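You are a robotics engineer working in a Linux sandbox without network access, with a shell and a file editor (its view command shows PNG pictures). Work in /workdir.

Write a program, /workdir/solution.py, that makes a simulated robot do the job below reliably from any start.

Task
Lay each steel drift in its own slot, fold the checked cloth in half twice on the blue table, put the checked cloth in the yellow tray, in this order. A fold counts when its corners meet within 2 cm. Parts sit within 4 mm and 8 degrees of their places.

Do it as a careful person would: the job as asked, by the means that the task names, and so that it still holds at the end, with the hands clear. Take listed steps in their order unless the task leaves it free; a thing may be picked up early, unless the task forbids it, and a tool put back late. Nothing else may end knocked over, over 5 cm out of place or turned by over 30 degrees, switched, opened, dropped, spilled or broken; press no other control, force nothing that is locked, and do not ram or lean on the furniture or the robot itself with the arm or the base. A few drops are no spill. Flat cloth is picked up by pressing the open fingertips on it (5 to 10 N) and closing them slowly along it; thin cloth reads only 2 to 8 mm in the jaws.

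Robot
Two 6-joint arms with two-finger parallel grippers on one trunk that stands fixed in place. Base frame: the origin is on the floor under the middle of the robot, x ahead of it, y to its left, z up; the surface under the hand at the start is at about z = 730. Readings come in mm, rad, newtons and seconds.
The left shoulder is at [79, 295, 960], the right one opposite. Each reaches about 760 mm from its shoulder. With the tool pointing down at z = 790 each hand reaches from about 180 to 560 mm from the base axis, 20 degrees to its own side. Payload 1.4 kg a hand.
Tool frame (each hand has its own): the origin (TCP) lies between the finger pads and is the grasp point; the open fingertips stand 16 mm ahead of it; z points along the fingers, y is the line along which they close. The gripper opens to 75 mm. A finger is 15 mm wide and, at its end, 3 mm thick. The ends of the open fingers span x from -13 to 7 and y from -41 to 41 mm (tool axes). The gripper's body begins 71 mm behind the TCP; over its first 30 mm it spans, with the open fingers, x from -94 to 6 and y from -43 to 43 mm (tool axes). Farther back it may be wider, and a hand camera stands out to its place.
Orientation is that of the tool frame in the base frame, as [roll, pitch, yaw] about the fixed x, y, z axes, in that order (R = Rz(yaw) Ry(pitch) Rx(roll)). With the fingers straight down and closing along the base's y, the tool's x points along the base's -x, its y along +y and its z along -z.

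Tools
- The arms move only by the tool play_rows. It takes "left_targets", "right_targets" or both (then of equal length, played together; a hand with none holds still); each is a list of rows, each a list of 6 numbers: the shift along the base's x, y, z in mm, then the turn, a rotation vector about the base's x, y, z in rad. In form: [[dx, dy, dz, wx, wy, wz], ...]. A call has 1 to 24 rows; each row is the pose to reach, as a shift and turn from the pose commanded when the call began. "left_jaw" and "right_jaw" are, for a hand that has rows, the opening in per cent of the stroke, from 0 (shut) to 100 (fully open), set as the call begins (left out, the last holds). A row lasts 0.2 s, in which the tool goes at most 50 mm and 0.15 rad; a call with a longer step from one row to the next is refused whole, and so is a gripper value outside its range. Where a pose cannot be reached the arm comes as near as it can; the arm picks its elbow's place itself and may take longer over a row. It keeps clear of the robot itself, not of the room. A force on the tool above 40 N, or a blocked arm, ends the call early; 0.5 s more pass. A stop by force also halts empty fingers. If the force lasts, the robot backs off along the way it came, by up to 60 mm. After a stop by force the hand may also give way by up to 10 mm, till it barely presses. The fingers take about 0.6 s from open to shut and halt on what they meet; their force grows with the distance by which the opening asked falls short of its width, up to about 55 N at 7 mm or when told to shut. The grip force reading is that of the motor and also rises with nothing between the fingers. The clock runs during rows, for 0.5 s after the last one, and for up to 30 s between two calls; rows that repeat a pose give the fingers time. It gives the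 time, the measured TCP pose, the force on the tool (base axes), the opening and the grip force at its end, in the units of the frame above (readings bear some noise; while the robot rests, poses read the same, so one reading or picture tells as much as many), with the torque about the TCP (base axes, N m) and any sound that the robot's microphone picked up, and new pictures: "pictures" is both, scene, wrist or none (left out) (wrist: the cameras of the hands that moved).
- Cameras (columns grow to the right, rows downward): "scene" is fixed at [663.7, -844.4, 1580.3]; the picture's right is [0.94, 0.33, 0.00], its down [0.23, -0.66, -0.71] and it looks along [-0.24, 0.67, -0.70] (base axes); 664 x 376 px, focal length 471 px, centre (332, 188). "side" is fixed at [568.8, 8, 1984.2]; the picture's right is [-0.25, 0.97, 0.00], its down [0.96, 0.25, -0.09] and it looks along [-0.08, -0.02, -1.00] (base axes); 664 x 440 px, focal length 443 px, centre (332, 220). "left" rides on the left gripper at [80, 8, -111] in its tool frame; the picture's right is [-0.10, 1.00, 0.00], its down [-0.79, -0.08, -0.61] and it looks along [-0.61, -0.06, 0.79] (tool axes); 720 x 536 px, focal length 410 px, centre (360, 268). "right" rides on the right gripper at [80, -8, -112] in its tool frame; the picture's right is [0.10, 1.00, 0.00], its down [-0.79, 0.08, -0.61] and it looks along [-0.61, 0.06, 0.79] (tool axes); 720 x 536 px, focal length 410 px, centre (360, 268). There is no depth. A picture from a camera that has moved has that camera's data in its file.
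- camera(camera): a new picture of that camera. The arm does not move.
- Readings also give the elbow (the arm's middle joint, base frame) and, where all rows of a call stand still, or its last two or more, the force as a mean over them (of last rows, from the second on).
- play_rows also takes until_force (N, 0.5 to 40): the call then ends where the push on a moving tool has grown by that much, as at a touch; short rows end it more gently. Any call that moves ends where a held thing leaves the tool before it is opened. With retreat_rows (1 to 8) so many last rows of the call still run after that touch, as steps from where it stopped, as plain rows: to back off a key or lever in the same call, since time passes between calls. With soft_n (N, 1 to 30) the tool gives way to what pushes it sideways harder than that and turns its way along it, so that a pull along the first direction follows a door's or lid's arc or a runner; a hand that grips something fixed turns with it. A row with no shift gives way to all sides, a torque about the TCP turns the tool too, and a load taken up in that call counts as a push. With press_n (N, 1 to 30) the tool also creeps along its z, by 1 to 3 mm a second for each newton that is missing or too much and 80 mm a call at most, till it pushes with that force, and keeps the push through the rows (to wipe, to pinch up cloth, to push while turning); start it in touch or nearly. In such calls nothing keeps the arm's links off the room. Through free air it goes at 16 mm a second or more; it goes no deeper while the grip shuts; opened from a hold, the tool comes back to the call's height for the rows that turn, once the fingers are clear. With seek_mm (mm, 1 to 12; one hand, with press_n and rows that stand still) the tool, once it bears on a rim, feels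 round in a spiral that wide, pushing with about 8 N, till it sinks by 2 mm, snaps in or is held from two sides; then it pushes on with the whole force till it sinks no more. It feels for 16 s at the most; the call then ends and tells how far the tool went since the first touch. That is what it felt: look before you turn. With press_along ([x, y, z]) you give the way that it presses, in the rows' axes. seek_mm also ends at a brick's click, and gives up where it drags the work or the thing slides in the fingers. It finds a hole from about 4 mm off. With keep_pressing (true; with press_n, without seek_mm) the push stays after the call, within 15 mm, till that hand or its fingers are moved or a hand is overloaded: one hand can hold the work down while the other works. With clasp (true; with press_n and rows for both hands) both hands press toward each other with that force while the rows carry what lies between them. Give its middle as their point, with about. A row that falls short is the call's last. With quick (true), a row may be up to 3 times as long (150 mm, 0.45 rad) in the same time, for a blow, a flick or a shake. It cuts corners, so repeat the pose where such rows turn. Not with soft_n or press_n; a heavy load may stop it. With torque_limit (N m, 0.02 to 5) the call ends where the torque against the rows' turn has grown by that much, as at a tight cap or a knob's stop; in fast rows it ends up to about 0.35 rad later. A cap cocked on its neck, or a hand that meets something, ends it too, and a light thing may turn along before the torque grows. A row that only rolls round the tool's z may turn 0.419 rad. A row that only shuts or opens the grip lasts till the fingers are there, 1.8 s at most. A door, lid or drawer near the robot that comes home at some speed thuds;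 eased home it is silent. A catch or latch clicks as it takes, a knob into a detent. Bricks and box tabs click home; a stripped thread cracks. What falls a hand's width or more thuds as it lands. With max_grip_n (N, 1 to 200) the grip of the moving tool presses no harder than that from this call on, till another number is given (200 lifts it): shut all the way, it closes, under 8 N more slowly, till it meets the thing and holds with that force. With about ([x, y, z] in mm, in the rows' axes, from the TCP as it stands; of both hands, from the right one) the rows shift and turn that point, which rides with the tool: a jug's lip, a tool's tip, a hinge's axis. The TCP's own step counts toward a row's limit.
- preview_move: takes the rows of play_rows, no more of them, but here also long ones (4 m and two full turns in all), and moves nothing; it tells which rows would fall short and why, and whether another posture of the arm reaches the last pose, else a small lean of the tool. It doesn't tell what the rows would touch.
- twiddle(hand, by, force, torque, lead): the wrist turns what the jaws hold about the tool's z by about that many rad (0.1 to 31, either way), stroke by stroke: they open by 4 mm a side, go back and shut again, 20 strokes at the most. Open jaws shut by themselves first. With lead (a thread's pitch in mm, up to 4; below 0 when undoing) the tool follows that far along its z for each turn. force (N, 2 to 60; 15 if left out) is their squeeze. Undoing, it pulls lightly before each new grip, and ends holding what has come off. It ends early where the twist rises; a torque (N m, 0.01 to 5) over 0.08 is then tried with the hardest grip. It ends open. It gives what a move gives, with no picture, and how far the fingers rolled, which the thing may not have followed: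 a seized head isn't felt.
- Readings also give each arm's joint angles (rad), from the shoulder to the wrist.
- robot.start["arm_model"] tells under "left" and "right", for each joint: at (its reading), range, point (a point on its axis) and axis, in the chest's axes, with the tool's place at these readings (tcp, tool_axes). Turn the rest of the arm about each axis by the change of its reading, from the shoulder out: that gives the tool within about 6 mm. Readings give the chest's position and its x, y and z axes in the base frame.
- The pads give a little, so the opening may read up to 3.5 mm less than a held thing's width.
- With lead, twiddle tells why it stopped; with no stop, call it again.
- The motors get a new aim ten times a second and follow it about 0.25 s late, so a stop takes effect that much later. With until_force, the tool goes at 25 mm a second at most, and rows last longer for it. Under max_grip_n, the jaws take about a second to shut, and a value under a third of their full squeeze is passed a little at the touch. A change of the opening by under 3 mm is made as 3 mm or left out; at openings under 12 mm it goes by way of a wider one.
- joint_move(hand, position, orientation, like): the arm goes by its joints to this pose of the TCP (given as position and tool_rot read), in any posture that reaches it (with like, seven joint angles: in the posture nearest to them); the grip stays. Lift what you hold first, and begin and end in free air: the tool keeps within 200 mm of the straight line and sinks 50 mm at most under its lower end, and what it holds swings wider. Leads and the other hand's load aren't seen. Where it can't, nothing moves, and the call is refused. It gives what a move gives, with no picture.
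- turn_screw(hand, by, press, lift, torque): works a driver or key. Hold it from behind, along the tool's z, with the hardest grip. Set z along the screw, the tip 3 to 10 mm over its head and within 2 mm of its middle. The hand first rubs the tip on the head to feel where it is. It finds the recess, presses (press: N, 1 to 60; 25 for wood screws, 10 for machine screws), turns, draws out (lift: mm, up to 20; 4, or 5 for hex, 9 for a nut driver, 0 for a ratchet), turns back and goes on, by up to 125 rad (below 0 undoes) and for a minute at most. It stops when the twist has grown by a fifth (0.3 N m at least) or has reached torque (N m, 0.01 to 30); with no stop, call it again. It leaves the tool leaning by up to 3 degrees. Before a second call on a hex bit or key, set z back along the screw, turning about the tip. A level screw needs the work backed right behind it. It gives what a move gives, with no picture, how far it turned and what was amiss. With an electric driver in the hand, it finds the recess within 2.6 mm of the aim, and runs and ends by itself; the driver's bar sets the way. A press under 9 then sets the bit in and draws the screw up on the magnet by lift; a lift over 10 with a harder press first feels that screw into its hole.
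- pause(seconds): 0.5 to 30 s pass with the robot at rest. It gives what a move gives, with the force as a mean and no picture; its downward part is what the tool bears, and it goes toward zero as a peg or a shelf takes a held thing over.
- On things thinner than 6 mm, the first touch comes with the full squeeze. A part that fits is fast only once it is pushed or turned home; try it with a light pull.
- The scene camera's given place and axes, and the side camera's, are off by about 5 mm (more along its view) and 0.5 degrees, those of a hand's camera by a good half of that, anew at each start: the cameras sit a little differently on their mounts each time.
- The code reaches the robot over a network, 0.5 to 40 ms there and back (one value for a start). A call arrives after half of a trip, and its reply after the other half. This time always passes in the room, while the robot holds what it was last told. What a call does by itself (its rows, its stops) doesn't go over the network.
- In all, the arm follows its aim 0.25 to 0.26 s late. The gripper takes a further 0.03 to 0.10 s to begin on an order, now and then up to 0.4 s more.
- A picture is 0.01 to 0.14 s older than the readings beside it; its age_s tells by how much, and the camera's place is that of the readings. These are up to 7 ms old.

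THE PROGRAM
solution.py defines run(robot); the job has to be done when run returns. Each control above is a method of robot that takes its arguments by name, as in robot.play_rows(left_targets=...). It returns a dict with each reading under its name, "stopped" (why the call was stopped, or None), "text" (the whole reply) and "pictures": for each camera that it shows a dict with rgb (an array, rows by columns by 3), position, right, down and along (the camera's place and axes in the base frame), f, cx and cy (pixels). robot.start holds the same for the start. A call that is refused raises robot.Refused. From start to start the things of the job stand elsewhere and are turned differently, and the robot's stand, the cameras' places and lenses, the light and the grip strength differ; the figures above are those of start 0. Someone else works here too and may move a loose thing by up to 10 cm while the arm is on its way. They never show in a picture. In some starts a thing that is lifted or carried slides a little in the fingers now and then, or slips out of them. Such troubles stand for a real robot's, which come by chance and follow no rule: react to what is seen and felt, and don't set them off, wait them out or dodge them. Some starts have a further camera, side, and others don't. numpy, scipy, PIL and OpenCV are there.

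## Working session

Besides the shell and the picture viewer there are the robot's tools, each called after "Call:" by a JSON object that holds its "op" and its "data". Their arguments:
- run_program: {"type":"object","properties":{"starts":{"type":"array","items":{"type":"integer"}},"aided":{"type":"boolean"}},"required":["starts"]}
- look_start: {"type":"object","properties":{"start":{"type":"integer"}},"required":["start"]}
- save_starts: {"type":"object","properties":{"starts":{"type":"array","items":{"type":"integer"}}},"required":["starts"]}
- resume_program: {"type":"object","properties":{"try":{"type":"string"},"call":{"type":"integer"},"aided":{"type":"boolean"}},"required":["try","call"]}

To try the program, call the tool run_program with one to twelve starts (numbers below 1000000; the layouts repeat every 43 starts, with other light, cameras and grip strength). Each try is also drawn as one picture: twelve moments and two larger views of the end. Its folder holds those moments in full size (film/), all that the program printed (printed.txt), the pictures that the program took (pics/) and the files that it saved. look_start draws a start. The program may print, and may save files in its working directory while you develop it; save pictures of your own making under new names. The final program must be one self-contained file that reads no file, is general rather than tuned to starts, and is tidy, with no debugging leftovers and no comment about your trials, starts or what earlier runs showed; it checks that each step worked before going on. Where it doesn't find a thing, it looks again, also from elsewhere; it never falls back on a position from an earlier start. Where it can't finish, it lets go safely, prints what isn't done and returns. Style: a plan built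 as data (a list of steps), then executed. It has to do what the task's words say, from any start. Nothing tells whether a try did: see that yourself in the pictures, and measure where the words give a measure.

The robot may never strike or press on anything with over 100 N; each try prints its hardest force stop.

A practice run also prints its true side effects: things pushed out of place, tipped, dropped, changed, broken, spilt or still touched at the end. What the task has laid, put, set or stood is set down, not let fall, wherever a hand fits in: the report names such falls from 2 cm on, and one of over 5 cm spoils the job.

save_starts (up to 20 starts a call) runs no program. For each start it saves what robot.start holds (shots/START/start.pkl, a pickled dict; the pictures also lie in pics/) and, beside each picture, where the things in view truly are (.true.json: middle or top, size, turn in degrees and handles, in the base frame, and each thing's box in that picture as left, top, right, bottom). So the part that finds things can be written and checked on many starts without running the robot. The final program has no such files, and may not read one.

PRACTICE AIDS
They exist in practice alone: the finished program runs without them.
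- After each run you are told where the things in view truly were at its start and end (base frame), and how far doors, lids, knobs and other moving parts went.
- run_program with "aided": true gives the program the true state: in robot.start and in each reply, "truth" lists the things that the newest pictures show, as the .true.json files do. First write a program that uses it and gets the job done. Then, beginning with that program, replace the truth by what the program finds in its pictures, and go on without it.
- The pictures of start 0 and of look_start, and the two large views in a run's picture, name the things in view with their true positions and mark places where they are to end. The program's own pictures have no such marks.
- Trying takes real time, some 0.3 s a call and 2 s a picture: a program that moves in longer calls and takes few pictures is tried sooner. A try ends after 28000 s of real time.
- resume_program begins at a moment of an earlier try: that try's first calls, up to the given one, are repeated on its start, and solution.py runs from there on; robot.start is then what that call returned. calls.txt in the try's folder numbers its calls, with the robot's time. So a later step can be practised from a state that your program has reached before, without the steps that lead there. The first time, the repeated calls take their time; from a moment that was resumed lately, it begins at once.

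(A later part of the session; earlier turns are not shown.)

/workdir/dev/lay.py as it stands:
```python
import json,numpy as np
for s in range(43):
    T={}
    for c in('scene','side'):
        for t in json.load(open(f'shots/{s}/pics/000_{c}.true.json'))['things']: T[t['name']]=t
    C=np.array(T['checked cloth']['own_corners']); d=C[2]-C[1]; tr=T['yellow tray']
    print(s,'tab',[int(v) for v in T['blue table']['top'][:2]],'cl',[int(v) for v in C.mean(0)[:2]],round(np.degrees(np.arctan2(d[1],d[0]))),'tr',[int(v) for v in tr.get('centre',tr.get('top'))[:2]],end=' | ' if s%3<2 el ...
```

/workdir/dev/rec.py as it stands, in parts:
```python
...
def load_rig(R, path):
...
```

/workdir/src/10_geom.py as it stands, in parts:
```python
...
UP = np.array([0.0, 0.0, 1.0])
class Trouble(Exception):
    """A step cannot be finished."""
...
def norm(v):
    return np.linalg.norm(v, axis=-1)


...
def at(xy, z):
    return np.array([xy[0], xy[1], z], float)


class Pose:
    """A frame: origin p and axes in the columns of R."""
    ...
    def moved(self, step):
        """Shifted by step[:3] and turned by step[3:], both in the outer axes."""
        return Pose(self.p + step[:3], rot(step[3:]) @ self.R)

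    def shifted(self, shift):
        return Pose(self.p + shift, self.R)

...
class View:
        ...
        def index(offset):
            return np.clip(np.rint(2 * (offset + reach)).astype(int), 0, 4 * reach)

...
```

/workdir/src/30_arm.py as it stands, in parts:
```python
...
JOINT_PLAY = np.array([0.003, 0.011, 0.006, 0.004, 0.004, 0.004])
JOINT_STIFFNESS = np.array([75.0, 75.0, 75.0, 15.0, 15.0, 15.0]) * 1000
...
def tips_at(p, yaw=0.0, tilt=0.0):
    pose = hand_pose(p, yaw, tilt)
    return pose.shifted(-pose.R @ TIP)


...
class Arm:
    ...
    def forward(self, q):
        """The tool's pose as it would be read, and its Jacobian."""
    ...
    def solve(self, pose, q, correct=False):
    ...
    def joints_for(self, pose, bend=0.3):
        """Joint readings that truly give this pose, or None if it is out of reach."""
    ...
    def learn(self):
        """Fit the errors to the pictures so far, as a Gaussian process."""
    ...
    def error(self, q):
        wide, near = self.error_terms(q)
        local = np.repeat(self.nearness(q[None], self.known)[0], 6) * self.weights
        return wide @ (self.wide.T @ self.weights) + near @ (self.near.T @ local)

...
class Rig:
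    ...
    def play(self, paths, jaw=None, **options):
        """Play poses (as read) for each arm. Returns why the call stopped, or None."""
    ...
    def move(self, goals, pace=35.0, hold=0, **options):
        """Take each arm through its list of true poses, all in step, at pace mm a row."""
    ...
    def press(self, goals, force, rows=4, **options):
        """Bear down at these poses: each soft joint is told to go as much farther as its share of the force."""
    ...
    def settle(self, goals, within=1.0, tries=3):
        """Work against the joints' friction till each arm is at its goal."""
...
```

```bash
cd /workdir; cat src/30_arm.py src/40_survey.py
```

```text
# ---------------------------------------------------------------- the arms

STROKE = 75.0
TIP = np.array([0.0, 0.0, 16.0])
FINGER = np.array([[-49.3, 1.89, -34.87], [-5.2, -0.4, 15.4], [5.42, 0.43, 15.76], [6.21, 2.39, 15.83],
                   [6.49, 7.14, -11.96], [7.23, 23.52, -52.97], [4.9, 23.6, -61.3]])
JOINTS = [0, 1, 3, 4, 5, 6]
JOINT_PLAY = np.array([0.003, 0.011, 0.006, 0.004, 0.004, 0.004])
JOINT_STIFFNESS = np.array([75.0, 75.0, 75.0, 15.0, 15.0, 15.0]) * 1000


def hand_pose(p, yaw=0.0, tilt=0.0):
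    """Fingers down, closing across the heading yaw, their tips swung along it by tilt."""
    return Pose(p, rot(UP * yaw) @ rot([0, -tilt, 0]) @ np.diag([-1.0, 1.0, -1.0]))


def tips_at(p, yaw=0.0, tilt=0.0):
    pose = hand_pose(p, yaw, tilt)
    return pose.shifted(-pose.R @ TIP)


def finger(side, opening):
    return (FINGER + [0, opening / 2, 0]) * [1, side, 1]


def cross_matrix(v):
    return np.array([[0, -v[2], v[1]], [v[2], 0, -v[0]], [-v[1], v[0], 0]])


class Arm:
    """One arm. Its poses are true ones, in the table's frame: the readings are corrected
    by a model of the joints' errors that is learnt from the hand camera's pictures."""

    def __init__(self, name, start):
        self.name, self.side = name, 1 if name == "left" else -1
        model = start["arm_model"][name]
        chest = Pose(start["chest position"], np.array(start["chest axes"]).T)
        self.rest, self.limits = np.array(model["at"])[JOINTS], np.array(model["range"])[JOINTS].T
        self.points, self.axes = chest(model["point"])[JOINTS], unit(np.array(model["axis"])[JOINTS] @ chest.R.T)
        u, _, vt = np.linalg.svd(np.array(model["tool_axes"]).T)
        self.tool = chest * Pose(model["tcp"], u @ vt)
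        self.fixes, self.finger_fits = [], []
        self.learn()
        self.take(start)
        self.aim = self.read
        self.drawn_mount = self.mount = self.read.inv() * View(start["pictures"][name]).pose

    def take(self, reply):
        self.read = Pose(reply[self.name + "_position"],
                         Rotation.from_euler("xyz", reply[self.name + "_tool_rot"]).as_matrix())
        self.q = self.solve(self.read, np.array(reply[self.name + "_joint angles"])[JOINTS])[0]
        self.opening = reply[self.name + "_gripper_width"]
        self.force = np.array(reply[self.name + "_ft_force"])

    def forward(self, q):
        """The tool's pose as it would be read, and its Jacobian."""
        link, points, axes = Pose(np.zeros(3), np.eye(3)), [], []
        for point, axis, angle in zip(self.points, self.axes, q - self.rest):
            points.append(link(point))
            axes.append(link.R @ axis)
            turn = rot(axis * angle)
            link = link * Pose(point - turn @ point, turn)
        tool = link * self.tool
        return tool, np.vstack([np.cross(axes, tool.p - points).T, np.transpose(axes)])

    def solve(self, pose, q, correct=False):
        scale = np.array([1, 1, 1, 200, 200, 200])
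        for _ in range(25):
            tool, jac = self.forward(q)
            miss = (tool.moved(self.error(q)) if correct else tool).step_to(pose) * scale
            if norm(miss) < 0.03:
                break
            jac = jac * scale[:, None]
            step = np.linalg.solve(jac.T @ jac + 30 * np.eye(6), jac.T @ miss)
            q = q + step * min(1, 0.5 / abs(step).max())
            q[2] = max(q[2], 0.1)
        return q, norm(miss)

    def joints_for(self, pose, bend=0.3):
        """Joint readings that truly give this pose, or None if it is out of reach."""
        swing = heading(pose.p - self.points[0])
        twist = wrap(swing - heading(pose.R[:, 1]) + np.pi / 2)
        guess = np.array([-self.side * swing, 0.7, 1.3, 1.1, np.pi / 2, -self.side * twist])
        q, miss = self.solve(pose, guess, True)
        inside = (q > self.limits[0] + 0.05).all() and (q < self.limits[1] - 0.05).all()
        return q if miss < 1 and inside and q[2] > bend and self.clear_of_body(self.forward(q)[0]) else None

    def clear_of_body(self, read):
        """Whether camera and gripper keep off the arm's own foot and the beam that it stands on."""
        camera = [80, 8 * self.side, -111]
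        x, y, z = read([camera] + [[0, across, back] for across in (-38, 38) for back in (10, -50, -110)]).T
        beam = np.hypot(np.maximum(x - 160, 0), np.maximum(abs(z - 815) - 20, 0))
        foot = np.hypot(x - self.points[0][0], y - self.points[0][1]) - 65 + np.maximum(z - 1000, 0)
        return min(beam.min(), foot.min()) > 31

    def error_terms(self, q):
        """Unit causes of error: those that hold everywhere, and those near this posture only."""
        tool, jac = self.forward(q)
        frame = np.eye(6)
        frame[:3, 3:] = -cross_matrix(tool.p - [500, 0, TABLE])
        growth = np.r_[tool.p - [500, 0, TABLE], 0, 0, 0][:, None]
        return np.hstack([0.04 * jac, 0.04 * jac * jac[2] / 500, frame * [12, 12, 3, 0.006, 0.006, 0.012],
                          0.01 * growth, np.kron(np.diag([2, 0.006]), tool.R)]), 0.003 * jac

    @staticmethod
    def nearness(a, b):
        return np.exp(-((a[:, None] - b[None]) ** 2).sum(2) / 0.6)

    def learn(self):
        """Fit the errors to the pictures so far, as a Gaussian process."""
        fixes = self.fixes[:8] + self.fixes[8:][-24:]
        self.known = np.array([q for q, _, _ in fixes]).reshape(-1, 6)
        self.wide, self.near = np.zeros((0, 25)), np.zeros((0, 6))
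        errors, noise = np.zeros((len(fixes), 6)), np.zeros((6 * len(fixes),) * 2)
        for i, (q, camera, covariance) in enumerate(fixes):
            wide, near = self.error_terms(q)
            self.wide, self.near = np.vstack([self.wide, wide]), np.vstack([self.near, near])
            tool = camera * self.mount.inv()
            errors[i] = self.forward(q)[0].step_to(tool)
            lever = np.eye(6)
            lever[:3, 3:] = -cross_matrix(tool.p - camera.p)
            noise[6 * i:6 * i + 6, 6 * i:6 * i + 6] = (4 * lever @ covariance @ lever.T
                                                       + np.diag([0.4] * 3 + [0.0015] * 3) ** 2)
        local = np.kron(self.nearness(self.known, self.known), np.ones((6, 6))) * (self.near @ self.near.T)
        self.weights = np.linalg.solve(self.wide @ self.wide.T + local + noise, errors.ravel())

    def error(self, q):
        wide, near = self.error_terms(q)
        local = np.repeat(self.nearness(q[None], self.known)[0], 6) * self.weights
        return wide @ (self.wide.T @ self.weights) + near @ (self.near.T @ local)

    @property
    def pose(self):
        return self.read.moved(self.error(self.q))

    def view(self, picture):
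        """This hand's picture, with the gripper marked as hidden."""
        view = View(picture).seen_from(self.mount)
        for side in (-1, 1):
            fill(view.hidden, view.project(np.vstack([finger(side, self.opening),
                                                      [[-45, side * (self.opening / 2 + 30), -62]]])))
        fill(view.hidden, view.project([[x, y, z] for x, z in ((7, -66), (-60, -37), (7, -100))
                                        for y in (-75, 75)]))
        view.hidden = cv2.dilate(view.hidden, disk(4))
        return view.seen_from(self.pose * self.mount)

    def find_mount(self, view):
        """Find how the camera sits on the hand, from the outline of the open fingers."""
        edges, polarity = [], []
        for side in (-1, 1):
            corners = finger(side, self.opening)
            for a, b, count in zip(corners, corners[1:], (4, 1, 1, 3, 4)):
                edges += list(pieces(a, b, norm(b - a) / count))
                polarity += [-side] * count
        edges = np.array(edges)

        def mount(x):
            return self.drawn_mount * Pose(x[:3], rot(x[3:]))

        step, _, _, found = fit_edges(view, lambda x: (edges, np.array(polarity)),
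                                      lambda x, e: view.seen_from(mount(x)).project(e),
                                      [2.5, 2.5, 6] + [0.005] * 3)
        if np.percentile(found, 25) > 0.4:
            self.finger_fits.append(step)
            self.mount = mount(np.median(self.finger_fits, axis=0))


class Rig:
    """The robot: moves its arms in true coordinates and takes located pictures."""

    def __init__(self, robot):
        self.robot = robot
        self.left, self.right = self.arms = [Arm(name, robot.start) for name in ("left", "right")]
        self.table, self.pictures = None, {}

    def play(self, paths, jaw=None, **options):
        """Play poses (as read) for each arm. Returns why the call stopped, or None."""
        count = max(len(path) for path in paths.values())
        for first in range(0, count, 24):
            rows = {}
            for arm, path in paths.items():
                part = [path[min(i, len(path) - 1)] for i in range(first, min(count, first + 24))]
                rows[arm.name + "_targets"] = [arm.aim.step_to(pose).tolist() for pose in part]
                arm.aim = part[-1]
                if jaw is not None:
                    rows[arm.name + "_jaw"] = float(np.clip(100 * jaw / STROKE, 0, 100))
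            reply = self.robot.play_rows(**rows, **options)
            self.pictures = reply["pictures"]
            for arm in self.arms:
                arm.take(reply)
            if reply["stopped"] or "out of reach" in reply["text"]:
                for arm in paths:
                    arm.aim = arm.read
            if reply["stopped"]:
                return reply["stopped"]
        return None

    def move(self, goals, pace=35.0, hold=0, **options):
        """Take each arm through its list of true poses, all in step, at pace mm a row."""
        stops = {}
        for arm, poses in goals.items():
            joints = [arm.joints_for(pose, 0.15) for pose in poses]
            if any(q is None for q in joints):
                raise Trouble(f"a pose is out of the {arm.name} arm's reach")
            stops[arm] = [arm.solve(arm.aim, arm.q)[0]]
            lag = stops[arm][0] - arm.q
            for before, q in zip([arm.q] + joints, joints):
                way = np.sign(q - before)
                keep = (abs(q - before) < 0.0015) | ((abs(q - before) < 0.05) & (lag * way > JOINT_PLAY))
                lag = np.where(keep, lag, way * JOINT_PLAY)
                stops[arm].append(q + lag)
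        paths = {arm: [] for arm in goals}
        for leg in range(len(stops[arm]) - 1):
            def between(arm, t):
                return arm.forward(stops[arm][leg] * (1 - t) + stops[arm][leg + 1] * t)[0]

            count = 1
            for arm in goals:
                poses = [between(arm, t) for t in np.linspace(0, 1, 5)]
                steps = np.array([a.step_to(b) for a, b in zip(poses, poses[1:])])
                count = max(count, 4 * norm(steps[:, :3]).max() / pace, 4 * norm(steps[:, 3:]).max() / 0.13)
            for arm in goals:
                paths[arm] += [between(arm, t) for t in np.linspace(0, 1, int(np.ceil(count)) + 1)[1:]]
        return self.play({arm: path + path[-1:] * hold for arm, path in paths.items()}, **options)

    def press(self, goals, force, rows=4, **options):
        """Bear down at these poses: each soft joint is told to go as much farther as its share of the force."""
        paths = {}
        for arm, pose in goals.items():
            q = arm.joints_for(pose, 0.15)
            bend = -force * arm.forward(q)[1][2] / JOINT_STIFFNESS
            start, end = arm.solve(arm.aim, arm.q)[0], q + bend + JOINT_PLAY * np.clip(bend / 0.01, -1, 1)
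            paths[arm] = [arm.forward(start + (end - start) * t)[0] for t in np.arange(1, rows + 1) / rows]
        return self.play({arm: path + path[-1:] for arm, path in paths.items()}, **options)

    def settle(self, goals, within=1.0, tries=3):
        """Work against the joints' friction till each arm is at its goal."""
        for _ in range(tries):
            misses = {arm: arm.pose.step_to(goal) for arm, goal in goals.items()}
            off = {arm: [goals[arm]] for arm, miss in misses.items()
                   if norm(miss[:3]) > within or norm(miss[3:]) > 0.01 * within}
            if not off:
                return
            self.move(off, hold=1)

    def stay(self, arms, rows, **options):
        return self.play({arm: [arm.aim] * rows for arm in arms}, **options)

    def park(self, *arms):
        self.move({arm: [hand_pose([250, arm.side * 340, 930])] for arm in arms})

    def scene(self):
        view = View(self.robot.camera(camera="scene")["pictures"]["scene"])
        return view.seen_from(self.table.eye) if self.table else view

    def look(self, arm):
        """A picture of this hand's camera, located against the table where that shows."""
        self.stay([arm], 1, pictures="wrist")
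        view = arm.view(self.pictures[arm.name])
        if arm.opening > 70 and len(arm.finger_fits) < 5:
            arm.find_mount(view)
            view = arm.view(self.pictures[arm.name])
        return self.place(arm, arm.q, view)

    def place(self, arm, q, view):
        rough = len(arm.fixes) < 3
        fix = self.table.locate(view, [30] * 3 + [0.08] * 3 if rough else [6] * 3 + [0.02] * 3)
        if rough and fix and fix.agreement < 0.9:
            fix = self.table.locate(view.seen_from(fix.pose), [30] * 3 + [0.08] * 3)
        view.fix = fix if fix and fix.agreement > 0.82 else None
        if view.fix:
            arm.fixes.append((q, fix.pose, fix.covariance))
            arm.learn()
            view.pose = arm.forward(q)[0].moved(arm.error(q)) * arm.mount
        return view


# ---------------------------------------------------------------- getting to know the arms

def calibrate(rig):
    """Map the table, then let both hands look at it from several sides to learn their true poses."""
    rig.park(*rig.arms)
    scene = rig.scene()
    table = rig.table = Table(scene)
    near, middle = table.near_corner[0], table.far_corner[1] - TABLE_SIZE[1] / 2
    looks = {rig.left: [(500, 250, 900, 0.0, 0.2), (near + 90, middle + 230, 880, 0.0, 0.0),
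                        (near + 170, middle + 400, 880, -0.9, 0.0), (near + 190, middle + 130, 880, 0.9, 0.0),
                        (560, 200, 820, -0.3, 0.4)],
             rig.right: [(500, -250, 900, 0.0, 0.2), (400, 0, 880, 0.9, 0.0), (380, -230, 860, 1.8, 0.0),
                         (560, -130, 820, 0.3, 0.4)]}
    taken = []
    for arm, places in looks.items():
        for *p, yaw, tilt in places:
            pose = hand_pose(p, yaw, tilt)
            if arm.joints_for(pose) is not None:
                rig.move({arm: [pose]}, jaw=STROKE)
                taken.append((arm, arm.q, rig.look(arm)))
        rig.park(arm)
    for _ in range(3):
        tilt = sum((view.fix.scene_tilt for _, _, view in taken if view.fix), np.eye(2, 3) / 0.01 ** 2)
        scene.pose = scene.pose.moved(np.r_[0, 0, 0, 2 * np.linalg.solve(tilt[:, :2], tilt[:, 2]), 0])
        rig.table = Table(scene)
        for arm in rig.arms:
            arm.fixes = []
        for arm, q, view in sorted(taken, key=lambda look: look[2].fix is None):
            if not view.fix and arm.fixes:
                view.pose = arm.forward(q)[0].moved(arm.error(q)) * arm.mount
            rig.place(arm, q, view)
    for arm in rig.arms:
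        if len(arm.fixes) < 2:
            raise Trouble(f"the {arm.name} hand's camera cannot find the table")
    return [view for arm, _, view in taken if arm is rig.left]
```

```bash
cd /workdir; cat src/50_board.py src/60_cloth.py; cat dev/rec.py dev/ld.py dev/t22.py dev/lm.py dev/fake.py
```

```text
# ---------------------------------------------------------------- finding the board and the drifts

Drift = namedtuple("Drift", "name length pin slot")
DRIFTS = [Drift("tiny", 62, 2.5, -96), Drift("stubby", 84, 3.3, -48), Drift("short", 106, 4.1, 0),
          Drift("medium", 128, 5.1, 48), Drift("long", 150, 5.7, 96)]
HEX_CORNER, HEX_FLAT, PIN_LENGTH = 9.05, 7.84, 24.2
SLOT_FLOOR, SLOT_DEPTH = TABLE + 15.3, 8.0
BOARD_SIZE = np.array([168.0, 227.0])


def brackets():
    """The edges and the solid blocks of the brackets that form the slots, in the board's frame."""
    edges, blocks = [], []
    for drift in DRIFTS:
        end = drift.length / 2 + 1.4
        plan = np.array([(18, -14), (end + 4, -14), (end + 4, 14), (18, 14),
                         (18, 10), (end, 10), (end, -10), (18, -10)])
        for side in (-1, 1):
            low, high = (np.c_[plan * [side, 1] + [0, drift.slot], np.full(8, z)] for z in (0, SLOT_DEPTH))
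            for k in range(8):
                edges += [*pieces(low[k - 1], low[k], 14), *pieces(high[k - 1], high[k], 14), [low[k], high[k]]]
            blocks += [np.vstack([low[k], high[k]]) for k in ([0, 1, 6, 7], [1, 2, 5, 6], [2, 3, 4, 5])]
    return np.array(edges), np.array(blocks)


BRACKET_EDGES, BRACKET_BLOCKS = brackets()


def spot_board(table, scene):
    """The board's rough pose: where a fixed picture best matches the pattern of its brackets."""
    light = sample(scene.log.mean(2), scene.project(PLAN_VIEW + np.float32([0, 0, SLOT_FLOOR + 6 - TABLE])))
    light = light - blur(light, 4)
    best = (0.0, None)
    for yaw in np.radians(np.arange(-180, 180, 3)):
        pattern = np.zeros((141, 141), np.float32)
        for block in flat_pose([0, 0, 0], yaw)(BRACKET_BLOCKS):
            fill(pattern, block[:, 1::-1] / CELL + 70)
        match = cv2.matchTemplate(light, blur(pattern, 1) - blur(pattern, 4), cv2.TM_CCOEFF_NORMED)
        _, score, _, cell = cv2.minMaxLoc(match * table.top[70:-70, 70:-70])
        if score > best[0]:
            best = (score, flat_pose(at(point_of(np.add(cell, 70)), SLOT_FLOOR), yaw))
    return best


def fit_board(view, board, sigma, hidden=None):
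    """Shift and turn the camera till the brackets fit. Returns its pose, the covariance and the contrast."""
    edges, blocks = board(BRACKET_EDGES), board(BRACKET_BLOCKS)

    def outline(x):
        seen = view.seen_from(view.pose.moved(x))
        solid = view.blank()
        for block in seen.project(blocks):
            fill(solid, block)
        segments = seen.project(edges)
        inner, outer = (sample(solid.astype(np.float32), segments.mean(1) + side * normals(segments))
                        for side in (1.8, -1.8))
        use = (abs(inner - outer) > 0.95) & seen.shows(edges, hidden).all(1)
        use &= norm(segments[:, 1] - segments[:, 0]) > 4
        return edges[use], (inner - outer)[use]

    step, covariance, _, found = fit_edges(view, outline, lambda x, e: view.seen_from(view.pose.moved(x)).project(e),
                                           sigma)
    return view.pose.moved(step), covariance, found.mean() if len(found) > 25 else 0.0


def drift_corners(drift):
    """Rings of six corners along the drift; its x axis points to the pin."""
    half, turn = drift.length / 2, np.arange(6) * np.pi / 3
    rings = [(-half, 0.75), (3 - half, 1), (half - PIN_LENGTH - 6, 1), (half - PIN_LENGTH, 0.65)]
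    return np.array([np.c_[np.full(6, x), HEX_CORNER * scale * np.cos(turn), HEX_CORNER * scale * np.sin(turn)]
                     for x, scale in rings])


def drift_edges(drift, eye):
    """The edges of a drift that show from the point eye, given in its own frame."""
    rings, half = drift_corners(drift), drift.length / 2
    outward = np.cross(np.roll(rings[:-1], -1, 1) - rings[:-1], rings[1:] - rings[:-1])
    front = np.vstack([[eye[0] < -half] * 6, ((eye - rings[:-1]) * outward).sum(2) > 0,
                       [eye[0] > half - PIN_LENGTH] * 6])
    edges = [[rings[i, k], rings[i, (k + 1) % 6]] for i in range(4) for k in range(6) if front[i:i + 2, k].any()]
    for i in range(3):
        for k in range(6):
            if front[i + 1, k] or front[i + 1, k - 1]:
                edges += list(pieces(rings[i, k], rings[i + 1, k], 14))
    turn = np.arctan2(eye[2], eye[1]) + np.arange(-2, 7) * np.pi / 4
    tip = np.c_[np.full(9, half), drift.pin * np.cos(turn), drift.pin * np.sin(turn)]
    for k in (0, 4):
        edges += list(pieces(tip[k] - [PIN_LENGTH - 3, 0, 0], tip[k], 11))
    return np.array(edges + [tip[k:k + 2] for k in range(8 if eye[0] > half else 4)])


def cover(view, drift, pose, mask):
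    """Paint a drift's outline into a mask of this picture."""
    rings = drift_corners(drift)
    return fill(mask, view.project(pose(np.vstack([*rings, rings[3] + [PIN_LENGTH, 0, 0]]))))


Sighting = namedtuple("Sighting", "drift pose contrast whole")


def fit_drift(view, drift, pose, sigma, search=1.0):
    """Fit a drift near this pose; sigma is for shifts and turns along its own axes."""
    def placed(x):
        return pose * Pose(x[:3], rot(x[3:]))

    def outline(x):
        edges = drift_edges(drift, placed(x).inv()(view.pose.p))
        edges = edges[view.shows(placed(x)(edges)).all(1)]
        return edges, np.zeros(len(edges))

    step, _, edges, found = fit_edges(view, outline, lambda x, e: view.project(placed(x)(e)), sigma, search=search)
    along = edges.reshape(-1, 2, 3)[..., 0].mean(1) if len(edges) else np.zeros(0)
    half = drift.length / 2
    parts = [along < 3.5 - half, (along > 3.5 - half) & (along < half - 31), abs(along - half + 27) < 4,
             along > half - 22]
    seen = [found[part].mean() for part in parts if part.sum() > 2]
    return Sighting(drift, placed(step), np.mean(seen) if len(seen) > 1 else 0.0, len(seen) == 4)


def spot_bars(views, allowed):
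    """Places in the plan view where these pictures show long parallel edges, as (pose, length), best first."""
    points = PLAN_VIEW + np.float32([0, 0, HEX_FLAT])
    flow, count = np.zeros(allowed.shape, np.complex64), np.zeros(allowed.shape, np.float32)
    for view in views:
        ray = points - view.pose.p
        shown = view.shows(points) & (-ray[..., 2] > 0.55 * norm(ray)) & allowed
        shown = cv2.erode(shown.astype(np.uint8), disk(1))
        dx, dy = np.gradient(sample(blur(view.log, 1), view.project(points)), axis=(0, 1))
        slope = ((dx + 1j * dy) ** 2).mean(2)
        flow += shown * slope / (abs(slope) + 0.03 ** 2)
        count += shown
    flow /= np.maximum(count, 1)
    best, shape = np.zeros(allowed.shape, np.float32), np.zeros(allowed.shape + (2,))
    for yaw in np.radians(np.arange(0, 180, 5)):
        gain = ((-(flow * np.exp(-2j * yaw)).real - 0.2) * np.where(count, 1, 0.2)).astype(np.float32)
        for length in (drift.length for drift in DRIFTS):
            outline = flat_pose([0, 0, 0], yaw)([[x, y, 0] for x in (-length / 2, length / 2) for y in (-9, 9)])
            score = cv2.filter2D(gain, -1, fill(np.zeros((81, 81), np.float32), outline[:, 1::-1] / CELL + 40))
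            shape[score > best] = yaw, length
            best = np.maximum(best, score)
    bars = []
    while best.max() > 12 and len(bars) < 9:
        cell = np.unravel_index(best.argmax(), best.shape)
        yaw, length = shape[cell]
        bars.append((flat_pose(points[cell], yaw), length))
        along, across = np.moveaxis(abs(bars[-1][0].inv()(points))[..., :2], 2, 0)
        best[(along < length / 2 + 22) & (across < 24)] = 0
    return bars


def identify(view, bar, length, drifts):
    """The drift, and its way round, that fits this bar best."""
    tries = [fit_drift(view, drift, bar * flat_pose([0, 0, 0], turn), [9, 3, 0.5, 0.01, 0.005, 0.05])
             for drift in drifts if abs(drift.length - length) < 50 for turn in (0, np.pi)]
    return max(tries, key=lambda sighting: sighting.contrast, default=None)


# ---------------------------------------------------------------- the cloth

def plan_colours(table, view, z=TABLE + 1):
    """The picture as a plan view, in log colours measured from those of the bare table."""
    points = PLAN_VIEW + np.float32([0, 0, z - TABLE])
    colours, shown = sample(view.log, view.project(points)), view.shows(points)
    bare = shown & (table.weight > 0)
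    return (colours - np.median(colours[bare if bare.any() else shown], 0)) * shown[..., None]


def largest(mask, worth):
    count, labels = cv2.connectedComponents(mask.astype(np.uint8))
    sums = np.bincount(labels.ravel(), (worth * mask).ravel(), count)
    return (labels == sums.argmax()) & (sums.max() > 0)


def cloth_mask(table, view):
    red, green, blue = np.moveaxis(plan_colours(table, view), 2, 0)
    mask = ((2 * red - 2 * green + blue > 0.36) & table.holds(PLAN_VIEW, -5)).astype(np.uint8)
    mask = cv2.morphologyEx(cv2.morphologyEx(mask, cv2.MORPH_CLOSE, disk(2)), cv2.MORPH_OPEN, disk(3))
    return largest(mask, red - green > 0.45)


def outline_of(mask):
    contours = cv2.findContours(mask.astype(np.uint8), cv2.RETR_EXTERNAL, cv2.CHAIN_APPROX_NONE)[0]
    return point_of(max(contours, key=len)[:, 0])


def four_corners(outline):
    """Corners of a four-sided outline: near right, far right, far left, near left."""
    box = cv2.boxPoints(cv2.minAreaRect(outline.astype(np.float32))).astype(float)
    turn = np.arctan2(*(box - box.mean(0)).T[::-1])
    box = box[np.argsort(turn)]
    lines = []
    for a, b in zip(box, np.roll(box, -1, 0)):
        along = unit(b - a)
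        out = np.array([along[1], -along[0]])
        t, depth = (outline - a) @ along / norm(b - a), (a - outline) @ out
        vx, vy, x, y = cv2.fitLine(outline[(abs(t - 0.5) < 0.4) & (depth < 35)].astype(np.float32),
                                   cv2.DIST_HUBER, 0, 0.01, 0.01).ravel()
        lines.append([-vy, vx, vx * y - vy * x])
    lines = np.array(lines)
    return np.array([np.linalg.solve(lines[[i - 1, i], :2], lines[[i - 1, i], 2]) for i in range(4)])


def pinch(rig, goals, opening, force=7.0):
    """Press the open fingertips on the cloth and close them. Tells which hands hold cloth."""
    rig.move({arm: [pose.shifted(UP * 70), pose.shifted(UP * 25)] for arm, pose in goals.items()}, jaw=opening)
    low = {arm: pose.shifted(UP * 10) for arm, pose in goals.items()}
    rig.move({arm: [pose] for arm, pose in low.items()}, hold=1)
    rig.settle(low, 1.5, 2)
    rig.press(goals, force - 2)
    rig.stay(goals, 8, jaw=0, max_grip_n=60)
    return {arm: arm.opening > 1.5 for arm in goals}


import pickle, time
np.set_printoptions(suppress=True, precision=2, linewidth=200)
class Rec:
    def __init__(s, robot):
        s.r = robot; s.start = robot.start; s.Refused = robot.Refused; s.log = [('start', {}, robot.start)]; s.truth = {}; s.note(robot.start)
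    def note(s, o):
        for t in o.get('truth') or []: s.truth[t['name']] = t
        s.last = o
    def __getattr__(s, name):
        def f(**k):
            o = getattr(s.r, name)(**k); s.log.append((name, k, o)); s.note(o)
            if o.get('stopped'): print('  STOP', len(s.log) - 1, o['stopped'])
            if 'out of reach' in o['text']: print('  REACH', len(s.log) - 1)
            return o
        return f
    def save(s): pickle.dump(s.log, open('log.pkl', 'wb'))
    @property
    def n(s): return len(s.log) - 1
DEG = np.array([1, 1, 1, 57.3, 57.3, 57.3])
import os
def dump_rig(rig, name='rig.pkl'):
    def enc(o):
        if isinstance(o, Pose): return ('Pose', o.p, o.R)
        if isinstance(o, (list, tuple)): return [enc(x) for x in o]
        return o
    pickle.dump([{k: enc(v) for k, v in vars(o).items()} for o in rig.arms + [rig.table]], open(name, 'wb'))
def load_rig(R, path):
    def dec(o):
        if isinstance(o, tuple): return Pose(*o[1:])
        if isinstance(o, list): return [dec(x) for x in o]
        return o
    objs = [object.__new__(c) for c in (Arm, Arm, Table)]
    for o, d in zip(objs, pickle.load(open(path, 'rb'))): vars(o).update({k: dec(v) for k, v in d.items()})
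    rig = object.__new__(Rig); rig.robot = R; rig.left, rig.right = rig.arms = objs[:2]; rig.table = objs[2]; rig.pictures = {}
    return rig
def ticket(name):
    for i in range(1000):
        try: os.mkdir(f'/workdir/dev/tickets/{name}_{i}'); return i
        except FileExistsError: pass
def run(robot):
    R = Rec(robot)
    try: go(R)
    finally: R.save()
import pickle,glob,sys,time
for f in sorted(glob.glob('/workdir/src/[1-8]*.py')): exec(open(f).read())
exec(open('/workdir/dev/rec.py').read())
exec(open('dev/ld.py').read())
def views_of(run):
    log=pickle.load(open(run+'/log.pkl','rb')); rig=load_rig(None,run+'/rig.pkl'); a=rig.left; V=[]
    for n,k,o in log[1:16]:
        if 'left' in o.get('pictures',{}): a.take(o); V.append(a.view(o['pictures']['left']))
    sc=View(log[2][2]['pictures']['scene']).seen_from(rig.table.eye)
    T={t['name'].split()[0]:t for t in log[0][2]['truth'] if 'drift' in t['name']}
    return rig,V,sc,T
if __name__=='__main__':
  for run in sys.argv[1:]:
    rig,V,sc,T=views_of('runs/'+run); score,board=spot_board(rig.table,sc); o=[]
    for v in V:
        cam,cov,c=fit_board(v,board,[5,5,.3,.001,.001,.02]); o.append(round(c,2))
        if c>.55: b=v.pose*cam.inv()*board; o.append(b.p[:2].round(1).tolist()); 
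    print(run,round(score,2),board.p[:2],o)
    allowed=rig.table.holds(PLAN_VIEW,15)&(abs(board.inv()(PLAN_VIEW)[...,:2])>BOARD_SIZE/2+8).any(-1)&(cv2.dilate(cloth_mask(rig.table,sc).astype(np.uint8),disk(5))==0)
    t0=time.time(); bars=spot_bars(V,allowed); t1=time.time()
    for p,L in bars:
        n=min(T,key=lambda n:norm(T[n]['centre']-p.p)); e=p.inv()(T[n]['centre'])
        v=max(V,key=lambda v:v.shows(p([[-L/2-9,0,0],[0,0,0],[L/2+9,0,0]])).sum()-norm(v.pose.p-p.p)/500)
        r=sorted([(fit_drift(v,d,p*flat_pose([0,0,0],t),[9,3,.5,.01,.005,.05])) for d in DRIFTS if abs(d.length-L)<50 for t in(0,np.pi)],key=lambda s:-s.contrast)
        print('  ',n,e[:2].astype(int),int(L),'|',[(s.drift.name,int(np.degrees(wrap(s.pose.yaw-np.radians(T[n]['yaw'])))),round(s.contrast,2),int(s.whole)) for s in r[:2]])
    print('   time',round(t1-t0,1),round(time.time()-t1,1))
import pickle,sys,cv2,numpy as np
# usage: lm.py run ncols idx[:cam] ...
log=pickle.load(open(sys.argv[1]+'/log.pkl','rb'))
ims=[]
for a in sys.argv[3:]:
    i,_,cam=a.partition(':'); i=int(i)
    for c,p in log[i][2]['pictures'].items():
        if cam and c!=cam: continue
        if not cam and c in('scene','side'): continue
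        im=np.zeros((400,640,3),np.uint8); r=p['rgb'][:,:,::-1]
        if c in('scene','side'):
            X=np.array([500,-130,730.]); q=X-p['position']; u=p['f']*(q@p['right'])/(q@p['along'])+p['cx']; v=p['f']*(q@p['down'])/(q@p['along'])+p['cy']
            k=2.4; im=cv2.warpAffine(r,np.array([[k,0,320-k*u],[0,k,200-k*v]]),(640,400),flags=cv2.INTER_CUBIC)
        else: im=r[:400,40:680].copy()
        cv2.putText(im,f'{i} {c}',(5,25),0,0.9,(0,255,0),2); ims.append(im)
n=int(sys.argv[2])
while len(ims)%n: ims.append(ims[0]*0)
cv2.imwrite('dev/m1.png',np.vstack([np.hstack(ims[i:i+n]) for i in range(0,len(ims),n)]))
# dry run of go() with a fake rig that only checks reach
exec(open('dev/ld.py').read()); exec(open(sys.argv[1]).read())
log=pickle.load(open('runs/014_start3/log.pkl','rb'))
class FR:
    Refused=Exception; n=0; truth={'checked cloth':{'own_corners':np.zeros((4,3))}}
    def camera(s,**k): pass
RIG=load_rig(None,'runs/014_start3/rig.pkl')
def Rig(R):
    rig=RIG
    def move(goals,**k):
        for a,ps in goals.items():
            bad=[i for i,p in enumerate(ps) if a.joints_for(p,.2) is None]
            if bad: print('unreachable',a.name,bad,[ps[i].p for i in bad])
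    rig.move=move; rig.settle=rig.press=rig.stay=lambda *a,**k:None; rig.scene=lambda:None
    return rig
calibrate=dump_rig=lambda *a:None; ticket=lambda n:0; cloth_mask=outline_of=lambda *a:None
DRY=True;Q=[np.array([[307.,-211],[617,-162],[568,150],[257,101]]),np.array([460,25])+np.array([[-157,-79],[157,-79],[157,79],[-157,79]])@rot(UP*-.52)[:2,:2].T]
four_corners=lambda o:Q.pop(0)
go(FR())
```

```bash
cd /workdir; ls runs; cat dev/e13.py; python3 dev/lay.py | head -50; python3 - <<'E'
import json
t=json.load(open('shots/3/pics/000_scene.true.json')) if False else None
import glob
print(glob.glob('shots/3/**',recursive=True))
E
```

```text
004_start0
005_start26
006_start1
006_start26
006_start6
007_start0
008_start0
009_start0
010_start0
011_start0
012_start0
013_start128
013_start171
013_start214
013_start257
013_start42
013_start85
014_start132
014_start3
014_start46
014_start89
015_start21
015_start27
015_start3
015_start7
016_start21
016_start27
016_start3
016_start7
017_start3
017_start46
017_start50
017_start7
018_start3
018_start46
018_start50
018_start7
def way(a): return np.array([np.cos(a), np.sin(a)])
def leaned(p, yaw, tilt, toward, lean):
    R = rot(at(way(toward - np.pi / 2), 0) * lean) @ hand_pose(p, yaw, tilt).R
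    return Pose(p - R @ TIP, R)
def fit(a, p, yaw, tilt, toward, lean):
    for l in sorted(np.arange(-.3, 1, .05), key=lambda l: abs(l - lean)):
        pose = leaned(p, yaw, tilt, toward, l)
        if a.joints_for(pose, .3) is not None:
            if abs(l - lean) > .06 and DRY: print('  lean', a.name, p, lean, round(l, 2))
            return pose
    return leaned(p, yaw, tilt, toward, lean)
DRY = False
def go(R):
    k = ticket('g'); W2, F2, SH = [(60, 5, 0), (60, 5, 28), (52, 8, 25), (70, 8, 30)][k]; print('variant', k)
    rig = Rig(R); calibrate(rig); dump_rig(rig); L, Rr = rig.arms; W = 55; HALF = 132
    def truth(tag):
        c = np.array(R.truth['checked cloth']['own_corners']); print(R.n, tag, (c - c[0])[1:, :2].astype(int).tolist(), R.truth['checked cloth'].get('top_z'), int(norm(c[:, None] - c).max()), L.opening, Rr.opening)
    def play(rows, **o): rig.move({a: [r[a] for r in rows] for a in rig.arms}, **o)
    C = four_corners(outline_of(cloth_mask(rig.table, rig.scene())))
    t0 = heading(C[1] - C[0] + C[2] - C[3]); M = C.mean(0)
    def row(M, t, s, h, lean): return {a: fit(a, at(M + s * way(t) + a.side * HALF * way(t + np.pi / 2), 731 + h), t - np.pi / 2, .1, t, lean) for a in rig.arms}
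    pinch(rig, row(M, t0, 0, 0, 0), W)
    N = np.array([460, 25]); t = np.radians(60)
    play([row(M, t0, 0, 80, 0), row(M, t0, 0, 170, 0.2), row(N, (t + t0) / 2, 40, 170, .4), row(N, t, 115, 170, .5)], pace=15, hold=3)
    play([row(N, t, s, h, l) for s, h, l in [(105, 135, .5), (65, 120, .5), (-5, 60, .5), (-60, 14, .45), (-80, 12, .45)]], pace=15)
    rig.stay(rig.arms, 4, jaw=20)
    play([row(N, t, -103, 22, .35), row(N, t, -90, 120, 0)], pace=15); rig.park(*rig.arms); sc = rig.scene(); truth('fold1'); dump_rig(rig, 'rig2.pkl')
    C = four_corners(outline_of(cloth_mask(rig.table, sc))); M = C.mean(0); d = [C[1] - C[0] + C[2] - C[3], C[3] - C[0] + C[2] - C[1]]
    t0 = wrap(heading(max(d, key=norm)), np.pi)
    def row(M, t, s, h, lean): return {a: fit(a, at(M + s * way(t) + a.side * 63 * way(t + np.pi / 2), 731 + h), t - a.side * np.pi / 2, .47, t, lean) for a in rig.arms}
    u = np.sort((C - M) @ way(t0)); u0 = u[:2].mean() - 9 + W2 / 2
    play([row(M, t0, u0, 70, 0), row(M, t0, u0, 25, 0)], jaw=W2); low = row(M, t0, u0, 10, 0); play([low], hold=1); rig.settle(low, 1.5, 2)
    rig.press(row(M, t0, u0, 0, 0), F2); rig.stay(rig.arms, 1, pictures='wrist')
    rig.press(row(M, t0, u0 + SH, 0, 0), F2, rows=3, jaw=0, max_grip_n=60); rig.stay(rig.arms, 3, pictures='both'); truth('pinched')
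    play([row(M, t0, u0 + SH, 30, 0), row(M, t0, u0 + SH + 20, 70, 0)], pace=15, pictures='both'); truth('lifted')
    e = u[2:].mean(); s0 = u0 + SH
    play([row(M, t0, s0 + (e - 35 - s0) * f, h, 0) for f, h in ((.3, 115), (.5, 125), (.7, 95), (.88, 45), (1, 16))], pace=15, pictures='both'); truth('down')
    rig.stay(rig.arms, 4, jaw=20)
    play([row(M, t0, e + 15, 12, 0), row(M, t0, e + 25, 40, 0), row(M, t0, e, 120, 0)], pace=12); rig.park(*rig.arms); sc = rig.scene(); truth('fold2'); dump_rig(rig, 'rig3.pkl')
0 tab [545, -15] cl [494, -94] 8 tr [422, -390] | 1 tab [545, 35] cl [487, -34] 7 tr [429, -353] | 2 tab [595, -15] cl [518, -72] 8 tr [495, -387]
3 tab [545, 35] cl [437, -30] 9 tr [479, -329] | 4 tab [595, 35] cl [516, -30] 11 tr [560, -338] | 5 tab [545, -15] cl [521, -91] 6 tr [504, -377]
6 tab [545, -15] cl [487, -84] 7 tr [534, -403] | 7 tab [545, 35] cl [450, -38] 3 tr [461, -355] | 8 tab [595, 35] cl [564, -28] 2 tr [587, -342]
9 tab [545, 35] cl [487, -34] 7 tr [568, -346] | 10 tab [595, -15] cl [537, -84] 7 tr [522, -403] | 11 tab [595, 35] cl [548, -40] 8 tr [542, -329]
12 tab [595, -15] cl [603, -86] 4 tr [562, -370] | 13 tab [595, 35] cl [537, -34] 7 tr [587, -355] | 14 tab [495, 35] cl [443, -48] 8 tr [374, -344]
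15 tab [595, -65] cl [576, -138] 5 tr [439, -448] | 16 tab [595, 35] cl [506, -25] 10 tr [613, -318] | 17 tab [495, 35] cl [480, -16] 5 tr [390, -348]
18 tab [495, -15] cl [437, -84] 7 tr [510, -387] | 19 tab [495, 35] cl [476, -14] 14 tr [377, -344] | 20 tab [545, 85] cl [487, 15] 7 tr [602, -293]
21 tab [495, 35] cl [437, -34] 7 tr [471, -320] | 22 tab [545, -15] cl [487, -84] 7 tr [464, -406] | 23 tab [545, -65] cl [466, -125] 0 tr [386, -449]
24 tab [545, -15] cl [468, -83] 9 tr [429, -382] | 25 tab [545, -15] cl [494, -92] 8 tr [483, -386] | 26 tab [545, -15] cl [487, -84] 7 tr [488, -407]
27 tab [495, 35] cl [437, -34] 7 tr [396, -344] | 28 tab [545, -15] cl [473, -68] 4 tr [530, -381] | 29 tab [545, -15] cl [470, -66] 6 tr [483, -405]
30 tab [545, -15] cl [487, -84] 7 tr [502, -407] | 31 tab [545, -15] cl [487, -84] 7 tr [557, -367] | 32 tab [595, -65] cl [487, -137] 7 tr [566, -421]
33 tab [595, 85] cl [588, 33] -1 tr [474, -305] | 34 tab [495, 85] cl [428, 27] 7 tr [400, -293] | 35 tab [545, 85] cl [467, 6] 8 tr [529, -282]
36 tab [595, 35] cl [519, -25] 5 tr [511, -344] | 37 tab [495, 35] cl [404, -37] 8 tr [476, -342] | 38 tab [545, 85] cl [471, 20] 7 tr [444, -292]
39 tab [595, 35] cl [582, -30] 6 tr [592, -336] | 40 tab [595, -15] cl [537, -84] 7 tr [541, -387] | 41 tab [545, -15] cl [487, -84] 7 tr [427, -397]
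42 tab [545, 35] cl [467, -45] 7 tr [509, -340] | ['shots/3/', 'shots/3/start.pkl', 'shots/3/pics', 'shots/3/pics/000_scene.png', 'shots/3/pics/000_left.json', 'shots/3/pics/000_left.png', 'shots/3/pics/000_side.true.json', 'shots/3/pics/000_scene.json', 'shots/3/pics/000_scene.true.json', 'shots/3/pics/000_right.true.json', 'shots/3/pics/000_right.png', 'shots/3/pics/000_left.true.json', 'shots/3/pics/000_side.json', 'shots/3/pics/000_right.json', 'shots/3/pics/000_side.png']
```

View /workdir/start0/pics/000_left.png

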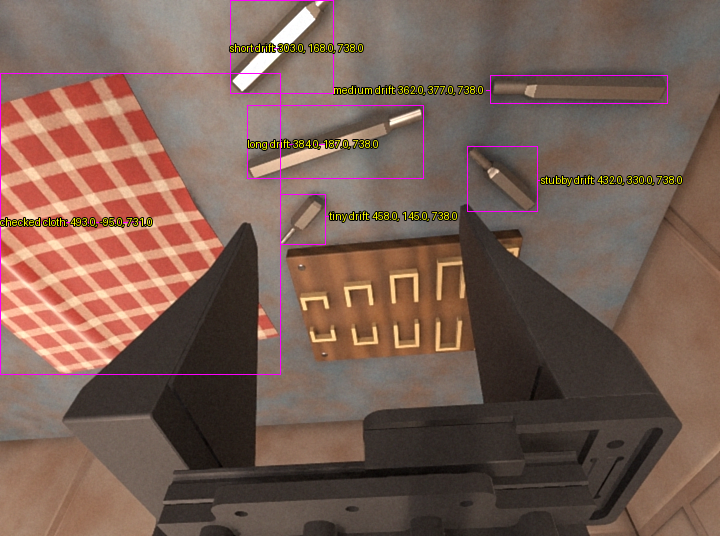

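```bash
cd /workdir; python3 - <<'E'
import json
T=json.load(open('shots/3/pics/000_side.true.json'))
T=T if isinstance(T,list) else T.get('things',T)
for t in T: print({k:v for k,v in t.items() if k not in('box','own_corners')})
E
sed -n 1,8p dev/lay.py; python3 - <<'E'
import pickle,numpy as np
np.set_printoptions(suppress=True,precision=2,linewidth=200)
s=pickle.load(open('/workdir/shots/3/start.pkl','rb'))
m=s['arm_model']['left']
for k in m: print(k,np.array(m[k]).tolist())
E
```

```text
{'name': 'long drift', 'centre': [367.0, 248.0, 738.0], 'size': [150.0, 18.0, 16.0], 'yaw': 93.0, 'tilt': 0, 'foot_top_z': [730.0, 746.0]}
{'name': 'medium drift', 'centre': [320.0, 302.0, 738.0], 'size': [128.0, 18.0, 16.0], 'yaw': -84.0, 'tilt': 0, 'foot_top_z': [730.0, 746.0]}
{'name': 'short drift', 'centre': [415.0, 275.0, 738.0], 'size': [106.0, 18.0, 16.0], 'yaw': -85.0, 'tilt': 0, 'foot_top_z': [730.0, 746.0]}
{'name': 'stubby drift', 'centre': [533.0, 467.0, 738.0], 'size': [84.0, 18.0, 16.0], 'yaw': -60.0, 'tilt': 0, 'foot_top_z': [730.0, 746.0]}
{'name': 'tiny drift', 'centre': [438.0, 168.0, 738.0], 'size': [62.0, 18.0, 16.0], 'yaw': -88.0, 'tilt': 0, 'foot_top_z': [730.0, 746.0]}
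{'name': 'checked cloth', 'centre': [435.0, -31.0, 731.0], 'corners': [[307.0, -211.0, 731.0], [617.0, -162.0, 731.0], [568.0, 150.0, 731.0], [257.0, 101.0, 731.0]], 'top_z': 740.0, 'lies_open': 1.0}
{'name': 'blue table', 'top': [545.0, 35.0, 730.0], 'size': [1000.0, 580.0], 'yaw': -90.0}
{'name': 'yellow tray', 'top': [479.0, -329.0, 734.0], 'size': [219.0, 219.0], 'yaw': -90.0}
{'name': 'yellow tray', 'centre': [479.0, -329.0, 745.0], 'size': [225.0, 225.0, 30.0], 'yaw': -90.0, 'tilt': 0, 'foot_top_z': [730.0, 760.0]}
import json,numpy as np
for s in range(43):
    T={}
    for c in('scene','side'):
        for t in json.load(open(f'shots/{s}/pics/000_{c}.true.json'))['things']: T[t['name']]=t
    C=np.array(T['checked cloth']['own_corners']); d=C[2]-C[1]; tr=T['yellow tray']
    print(s,'tab',[int(v) for v in T['blue table']['top'][:2]],'cl',[int(v) for v in C.mean(0)[:2]],round(np.degrees(np.arctan2(d[1],d[0]))),'tr',[int(v) for v in tr.get('centre',tr.get('top'))[:2]],end=' | ' if s%3<2 else '\n')
at [0.24784, 0.18553, 0.0, 1.55474, 1.39557, 1.58232, 0.24766]
range [[-2.58309, 3.01942], [-1.53589, 2.05949], [0.0, 0.0], [0.03491, 3.05433], [-1.53589, 1.53589], [0.03491, 3.10669], [-2.05949, 2.05949]]
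point [[60.0, 300.0, -40.9], [79.4, 295.1, 0.0], [79.4, 295.1, 0.0], [126.6, 283.1, 259.5], [370.5, 221.4, 277.3], [409.2, 211.6, 203.5], [371.2, 221.6, 168.0]]
axis [[0.0, 0.0, -1.0], [0.2454, 0.9694, 0.0], [0.0, 0.0, 0.0], [0.2454, 0.9694, 0.0], [0.2454, 0.9694, 0.0], [0.9694, -0.2454, 0.0058], [-0.0084, -0.0097, 0.9999]]
slides [False, False, False, False, False, False, False]
tcp [328.3, 222.9, 36.6]
tool_axes [[-1.0, 0.0002, -0.0084], [0.0001, 1.0, 0.0097], [0.0084, 0.0097, -0.9999]]
```

```bash
cd /workdir; python3 - <<'E'
import re
s=open('src/30_arm.py').read()
s=s.replace('''JOINTS = [0, 1, 3, 4, 5, 6]
''','''HAND = np.array([[x, y, z] for y in (-1, 1) for x, y, z in (
    (0, 42 * y, 16), (5, 55 * y, -58), (-94, 46 * y, -71), (-94, 46 * y, -110), (100, 32 * y, -100),
    (100, 32 * y, -135), (-85, 38 * y, -200), (-5, 38 * y, -200))])
JOINTS = [0, 1, 3, 4, 5, 6]
''')
s=s.replace('''        self.fixes, self.finger_fits = [], []
''','''        self.fixes, self.finger_fits, self.load = [], [], 0.0
''')
s=s.replace('''    def error_terms(self, q):''','''    def bend(self, q, force):
        """How much farther the soft joints must be told to go for the tool to push with this force."""
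        return self.forward(q)[1][:3].T @ (force + UP * self.load) / JOINT_STIFFNESS

    def error_terms(self, q):''')
s=s.replace('''            lag = stops[arm][0] - arm.q
''','''            lag = stops[arm][0] - arm.q - arm.bend(arm.q, 0)
''')
s=s.replace('''                stops[arm].append(q + lag)
''','''                stops[arm].append(q + lag + arm.bend(q, 0))
''')
old=s[s.index('    def press(self'):s.index('    def settle(self')]
new='''    def press(self, goals, force, rows=4, **options):
        """Push with this force (a vector) at these poses."""
        paths = {}
        for arm, pose in goals.items():
            q = arm.joints_for(pose, 0.15)
            if q is None:
                raise Trouble(f"a pose is out of the {arm.name} arm's reach")
            friction = JOINT_PLAY * np.clip((arm.bend(q, force) - arm.bend(q, 0)) / 0.01, -1, 1)
            start, end = arm.solve(arm.aim, arm.q)[0], q + arm.bend(q, force) + friction
            paths[arm] = [arm.forward(start + (end - start) * t)[0] for t in np.arange(1, rows + 1) / rows]
        return self.play({arm: path + path[-1:] for arm, path in paths.items()}, **options)

    def overhang(self, pose):
        """How far the hand at this pose is too near the far wall and the left one."""
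        return np.maximum(pose(HAND)[:, :2].max(0) - self.table.far_corner + [22, 10], 0)

    def reaches(self, arm, *poses, bend=0.3):
        return all(not self.overhang(pose).any() and arm.joints_for(pose, bend) is not None for pose in poses)

    def way(self, arm, start, goal):
        """Poses from start to goal that keep the fingers near the straight line and the hand off the walls."""
        a, b = arm.solve(start, arm.q, True)[0], arm.joints_for(goal, 0.15)
        if b is None:
            raise Trouble(f"a pose is out of the {arm.name} arm's reach")
        poses = []
        for t in np.linspace(0, 1, int(max(norm(goal.p - start.p) / 60, abs(b - a).max() / 0.35)) + 2)[1:-1]:
            q = a + (b - a) * t
            swung = arm.forward(q)[0].moved(arm.error(q))
            straight = Pose(start.p + (goal.p - start.p) * t, swung.R)
            choices = [straight, Pose(at(swung.p, straight.p[2]), swung.R)]
            choices += [straight.shifted([out, 0, 0]) for out in (20, 40, 60, 90)]
            choices = [pose.shifted(-at(self.overhang(pose), 0)) for pose in choices]
            poses += [pose for pose in choices if arm.joints_for(pose, 0.2) is not None][:1]
        return poses + [goal]

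    def travel(self, arm, *stops, **options):
        poses = [arm.pose]
        for stop in stops:
            poses += self.way(arm, poses[-1], stop)
        return self.move({arm: poses[1:]}, **options)

'''
s=s.replace(old,new)
open('src/30_arm.py','w').write(s)
s=open('src/60_cloth.py').read()
s=s.replace('rig.press(goals, force - 2)','rig.press(goals, -UP * (force - 2))')
open('src/60_cloth.py','w').write(s)
E
cat > dev/t23.py <<'E'
exec(open('dev/ld.py').read()); import json
rig=load_rig(None,'runs/014_start3/rig.pkl'); a=rig.left; a.load=0; a.fixes=[]; a.learn()
n=0
for s in range(43):
    T={}
    for c in('scene','side'):
        for t in json.load(open(f'shots/{s}/pics/000_{c}.true.json'))['things']: T[t['name']]=t
    c=np.array(T['blue table']['top'][:2]); rig.table.far_corner=c+[302,500]; o=[]
    for d in DRIFTS:
        t=T.get(d.name+' drift')
        if not t: o.append('?'); continue
        slot=at(c+[39,255+d.slot],SLOT_FLOOR+3)
        tl=[x for x in np.arange(.2,.75,.05) if rig.reaches(a,tips_at(slot,0,x),tips_at(slot+UP*30,0,x),bend=.4)]
        ok=[(f,round(x,2)) for x in tl[:3] for f in(0,np.pi) if rig.reaches(a,*[tips_at(at(t['centre'],z),np.radians(t['yaw'])+f,x) for z in(733,778)])]
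        if not ok:
            anyt=[round(x,2) for x in np.arange(-.4,.75,.1) if any(rig.reaches(a,*[tips_at(at(t['centre'],z),np.radians(t['yaw'])+f,x) for z in(733,778)]) for f in(0,np.pi))]
            print(s,d.name,t['centre'][:2],t['yaw'],'wall',c[1]+500,'need',round(tl[0],2),'can',anyt[:1],anyt[-1:]); n+=1
print(n)
E
python3 dev/t23.py
```

```text
3 stubby [533.0, 467.0] -60.0 wall 535.0 need 0.2 can [] []
20 stubby [479.0, 509.0] 40.0 wall 585.0 need 0.2 can [np.float64(0.5)] [np.float64(0.7)]
28 stubby [507.0, 406.0] -40.0 wall 485.0 need 0.2 can [] []
32 stubby [489.0, 288.0] -65.0 wall 435.0 need 0.45 can [np.float64(-0.4)] [np.float64(0.2)]
37 stubby [358.0, 428.0] 146.0 wall 535.0 need 0.2 can [np.float64(-0.4)] [np.float64(0.1)]
42 tiny [433.0, 458.0] -129.0 wall 535.0 need 0.2 can [np.float64(0.5)] [np.float64(0.7)]
6
```

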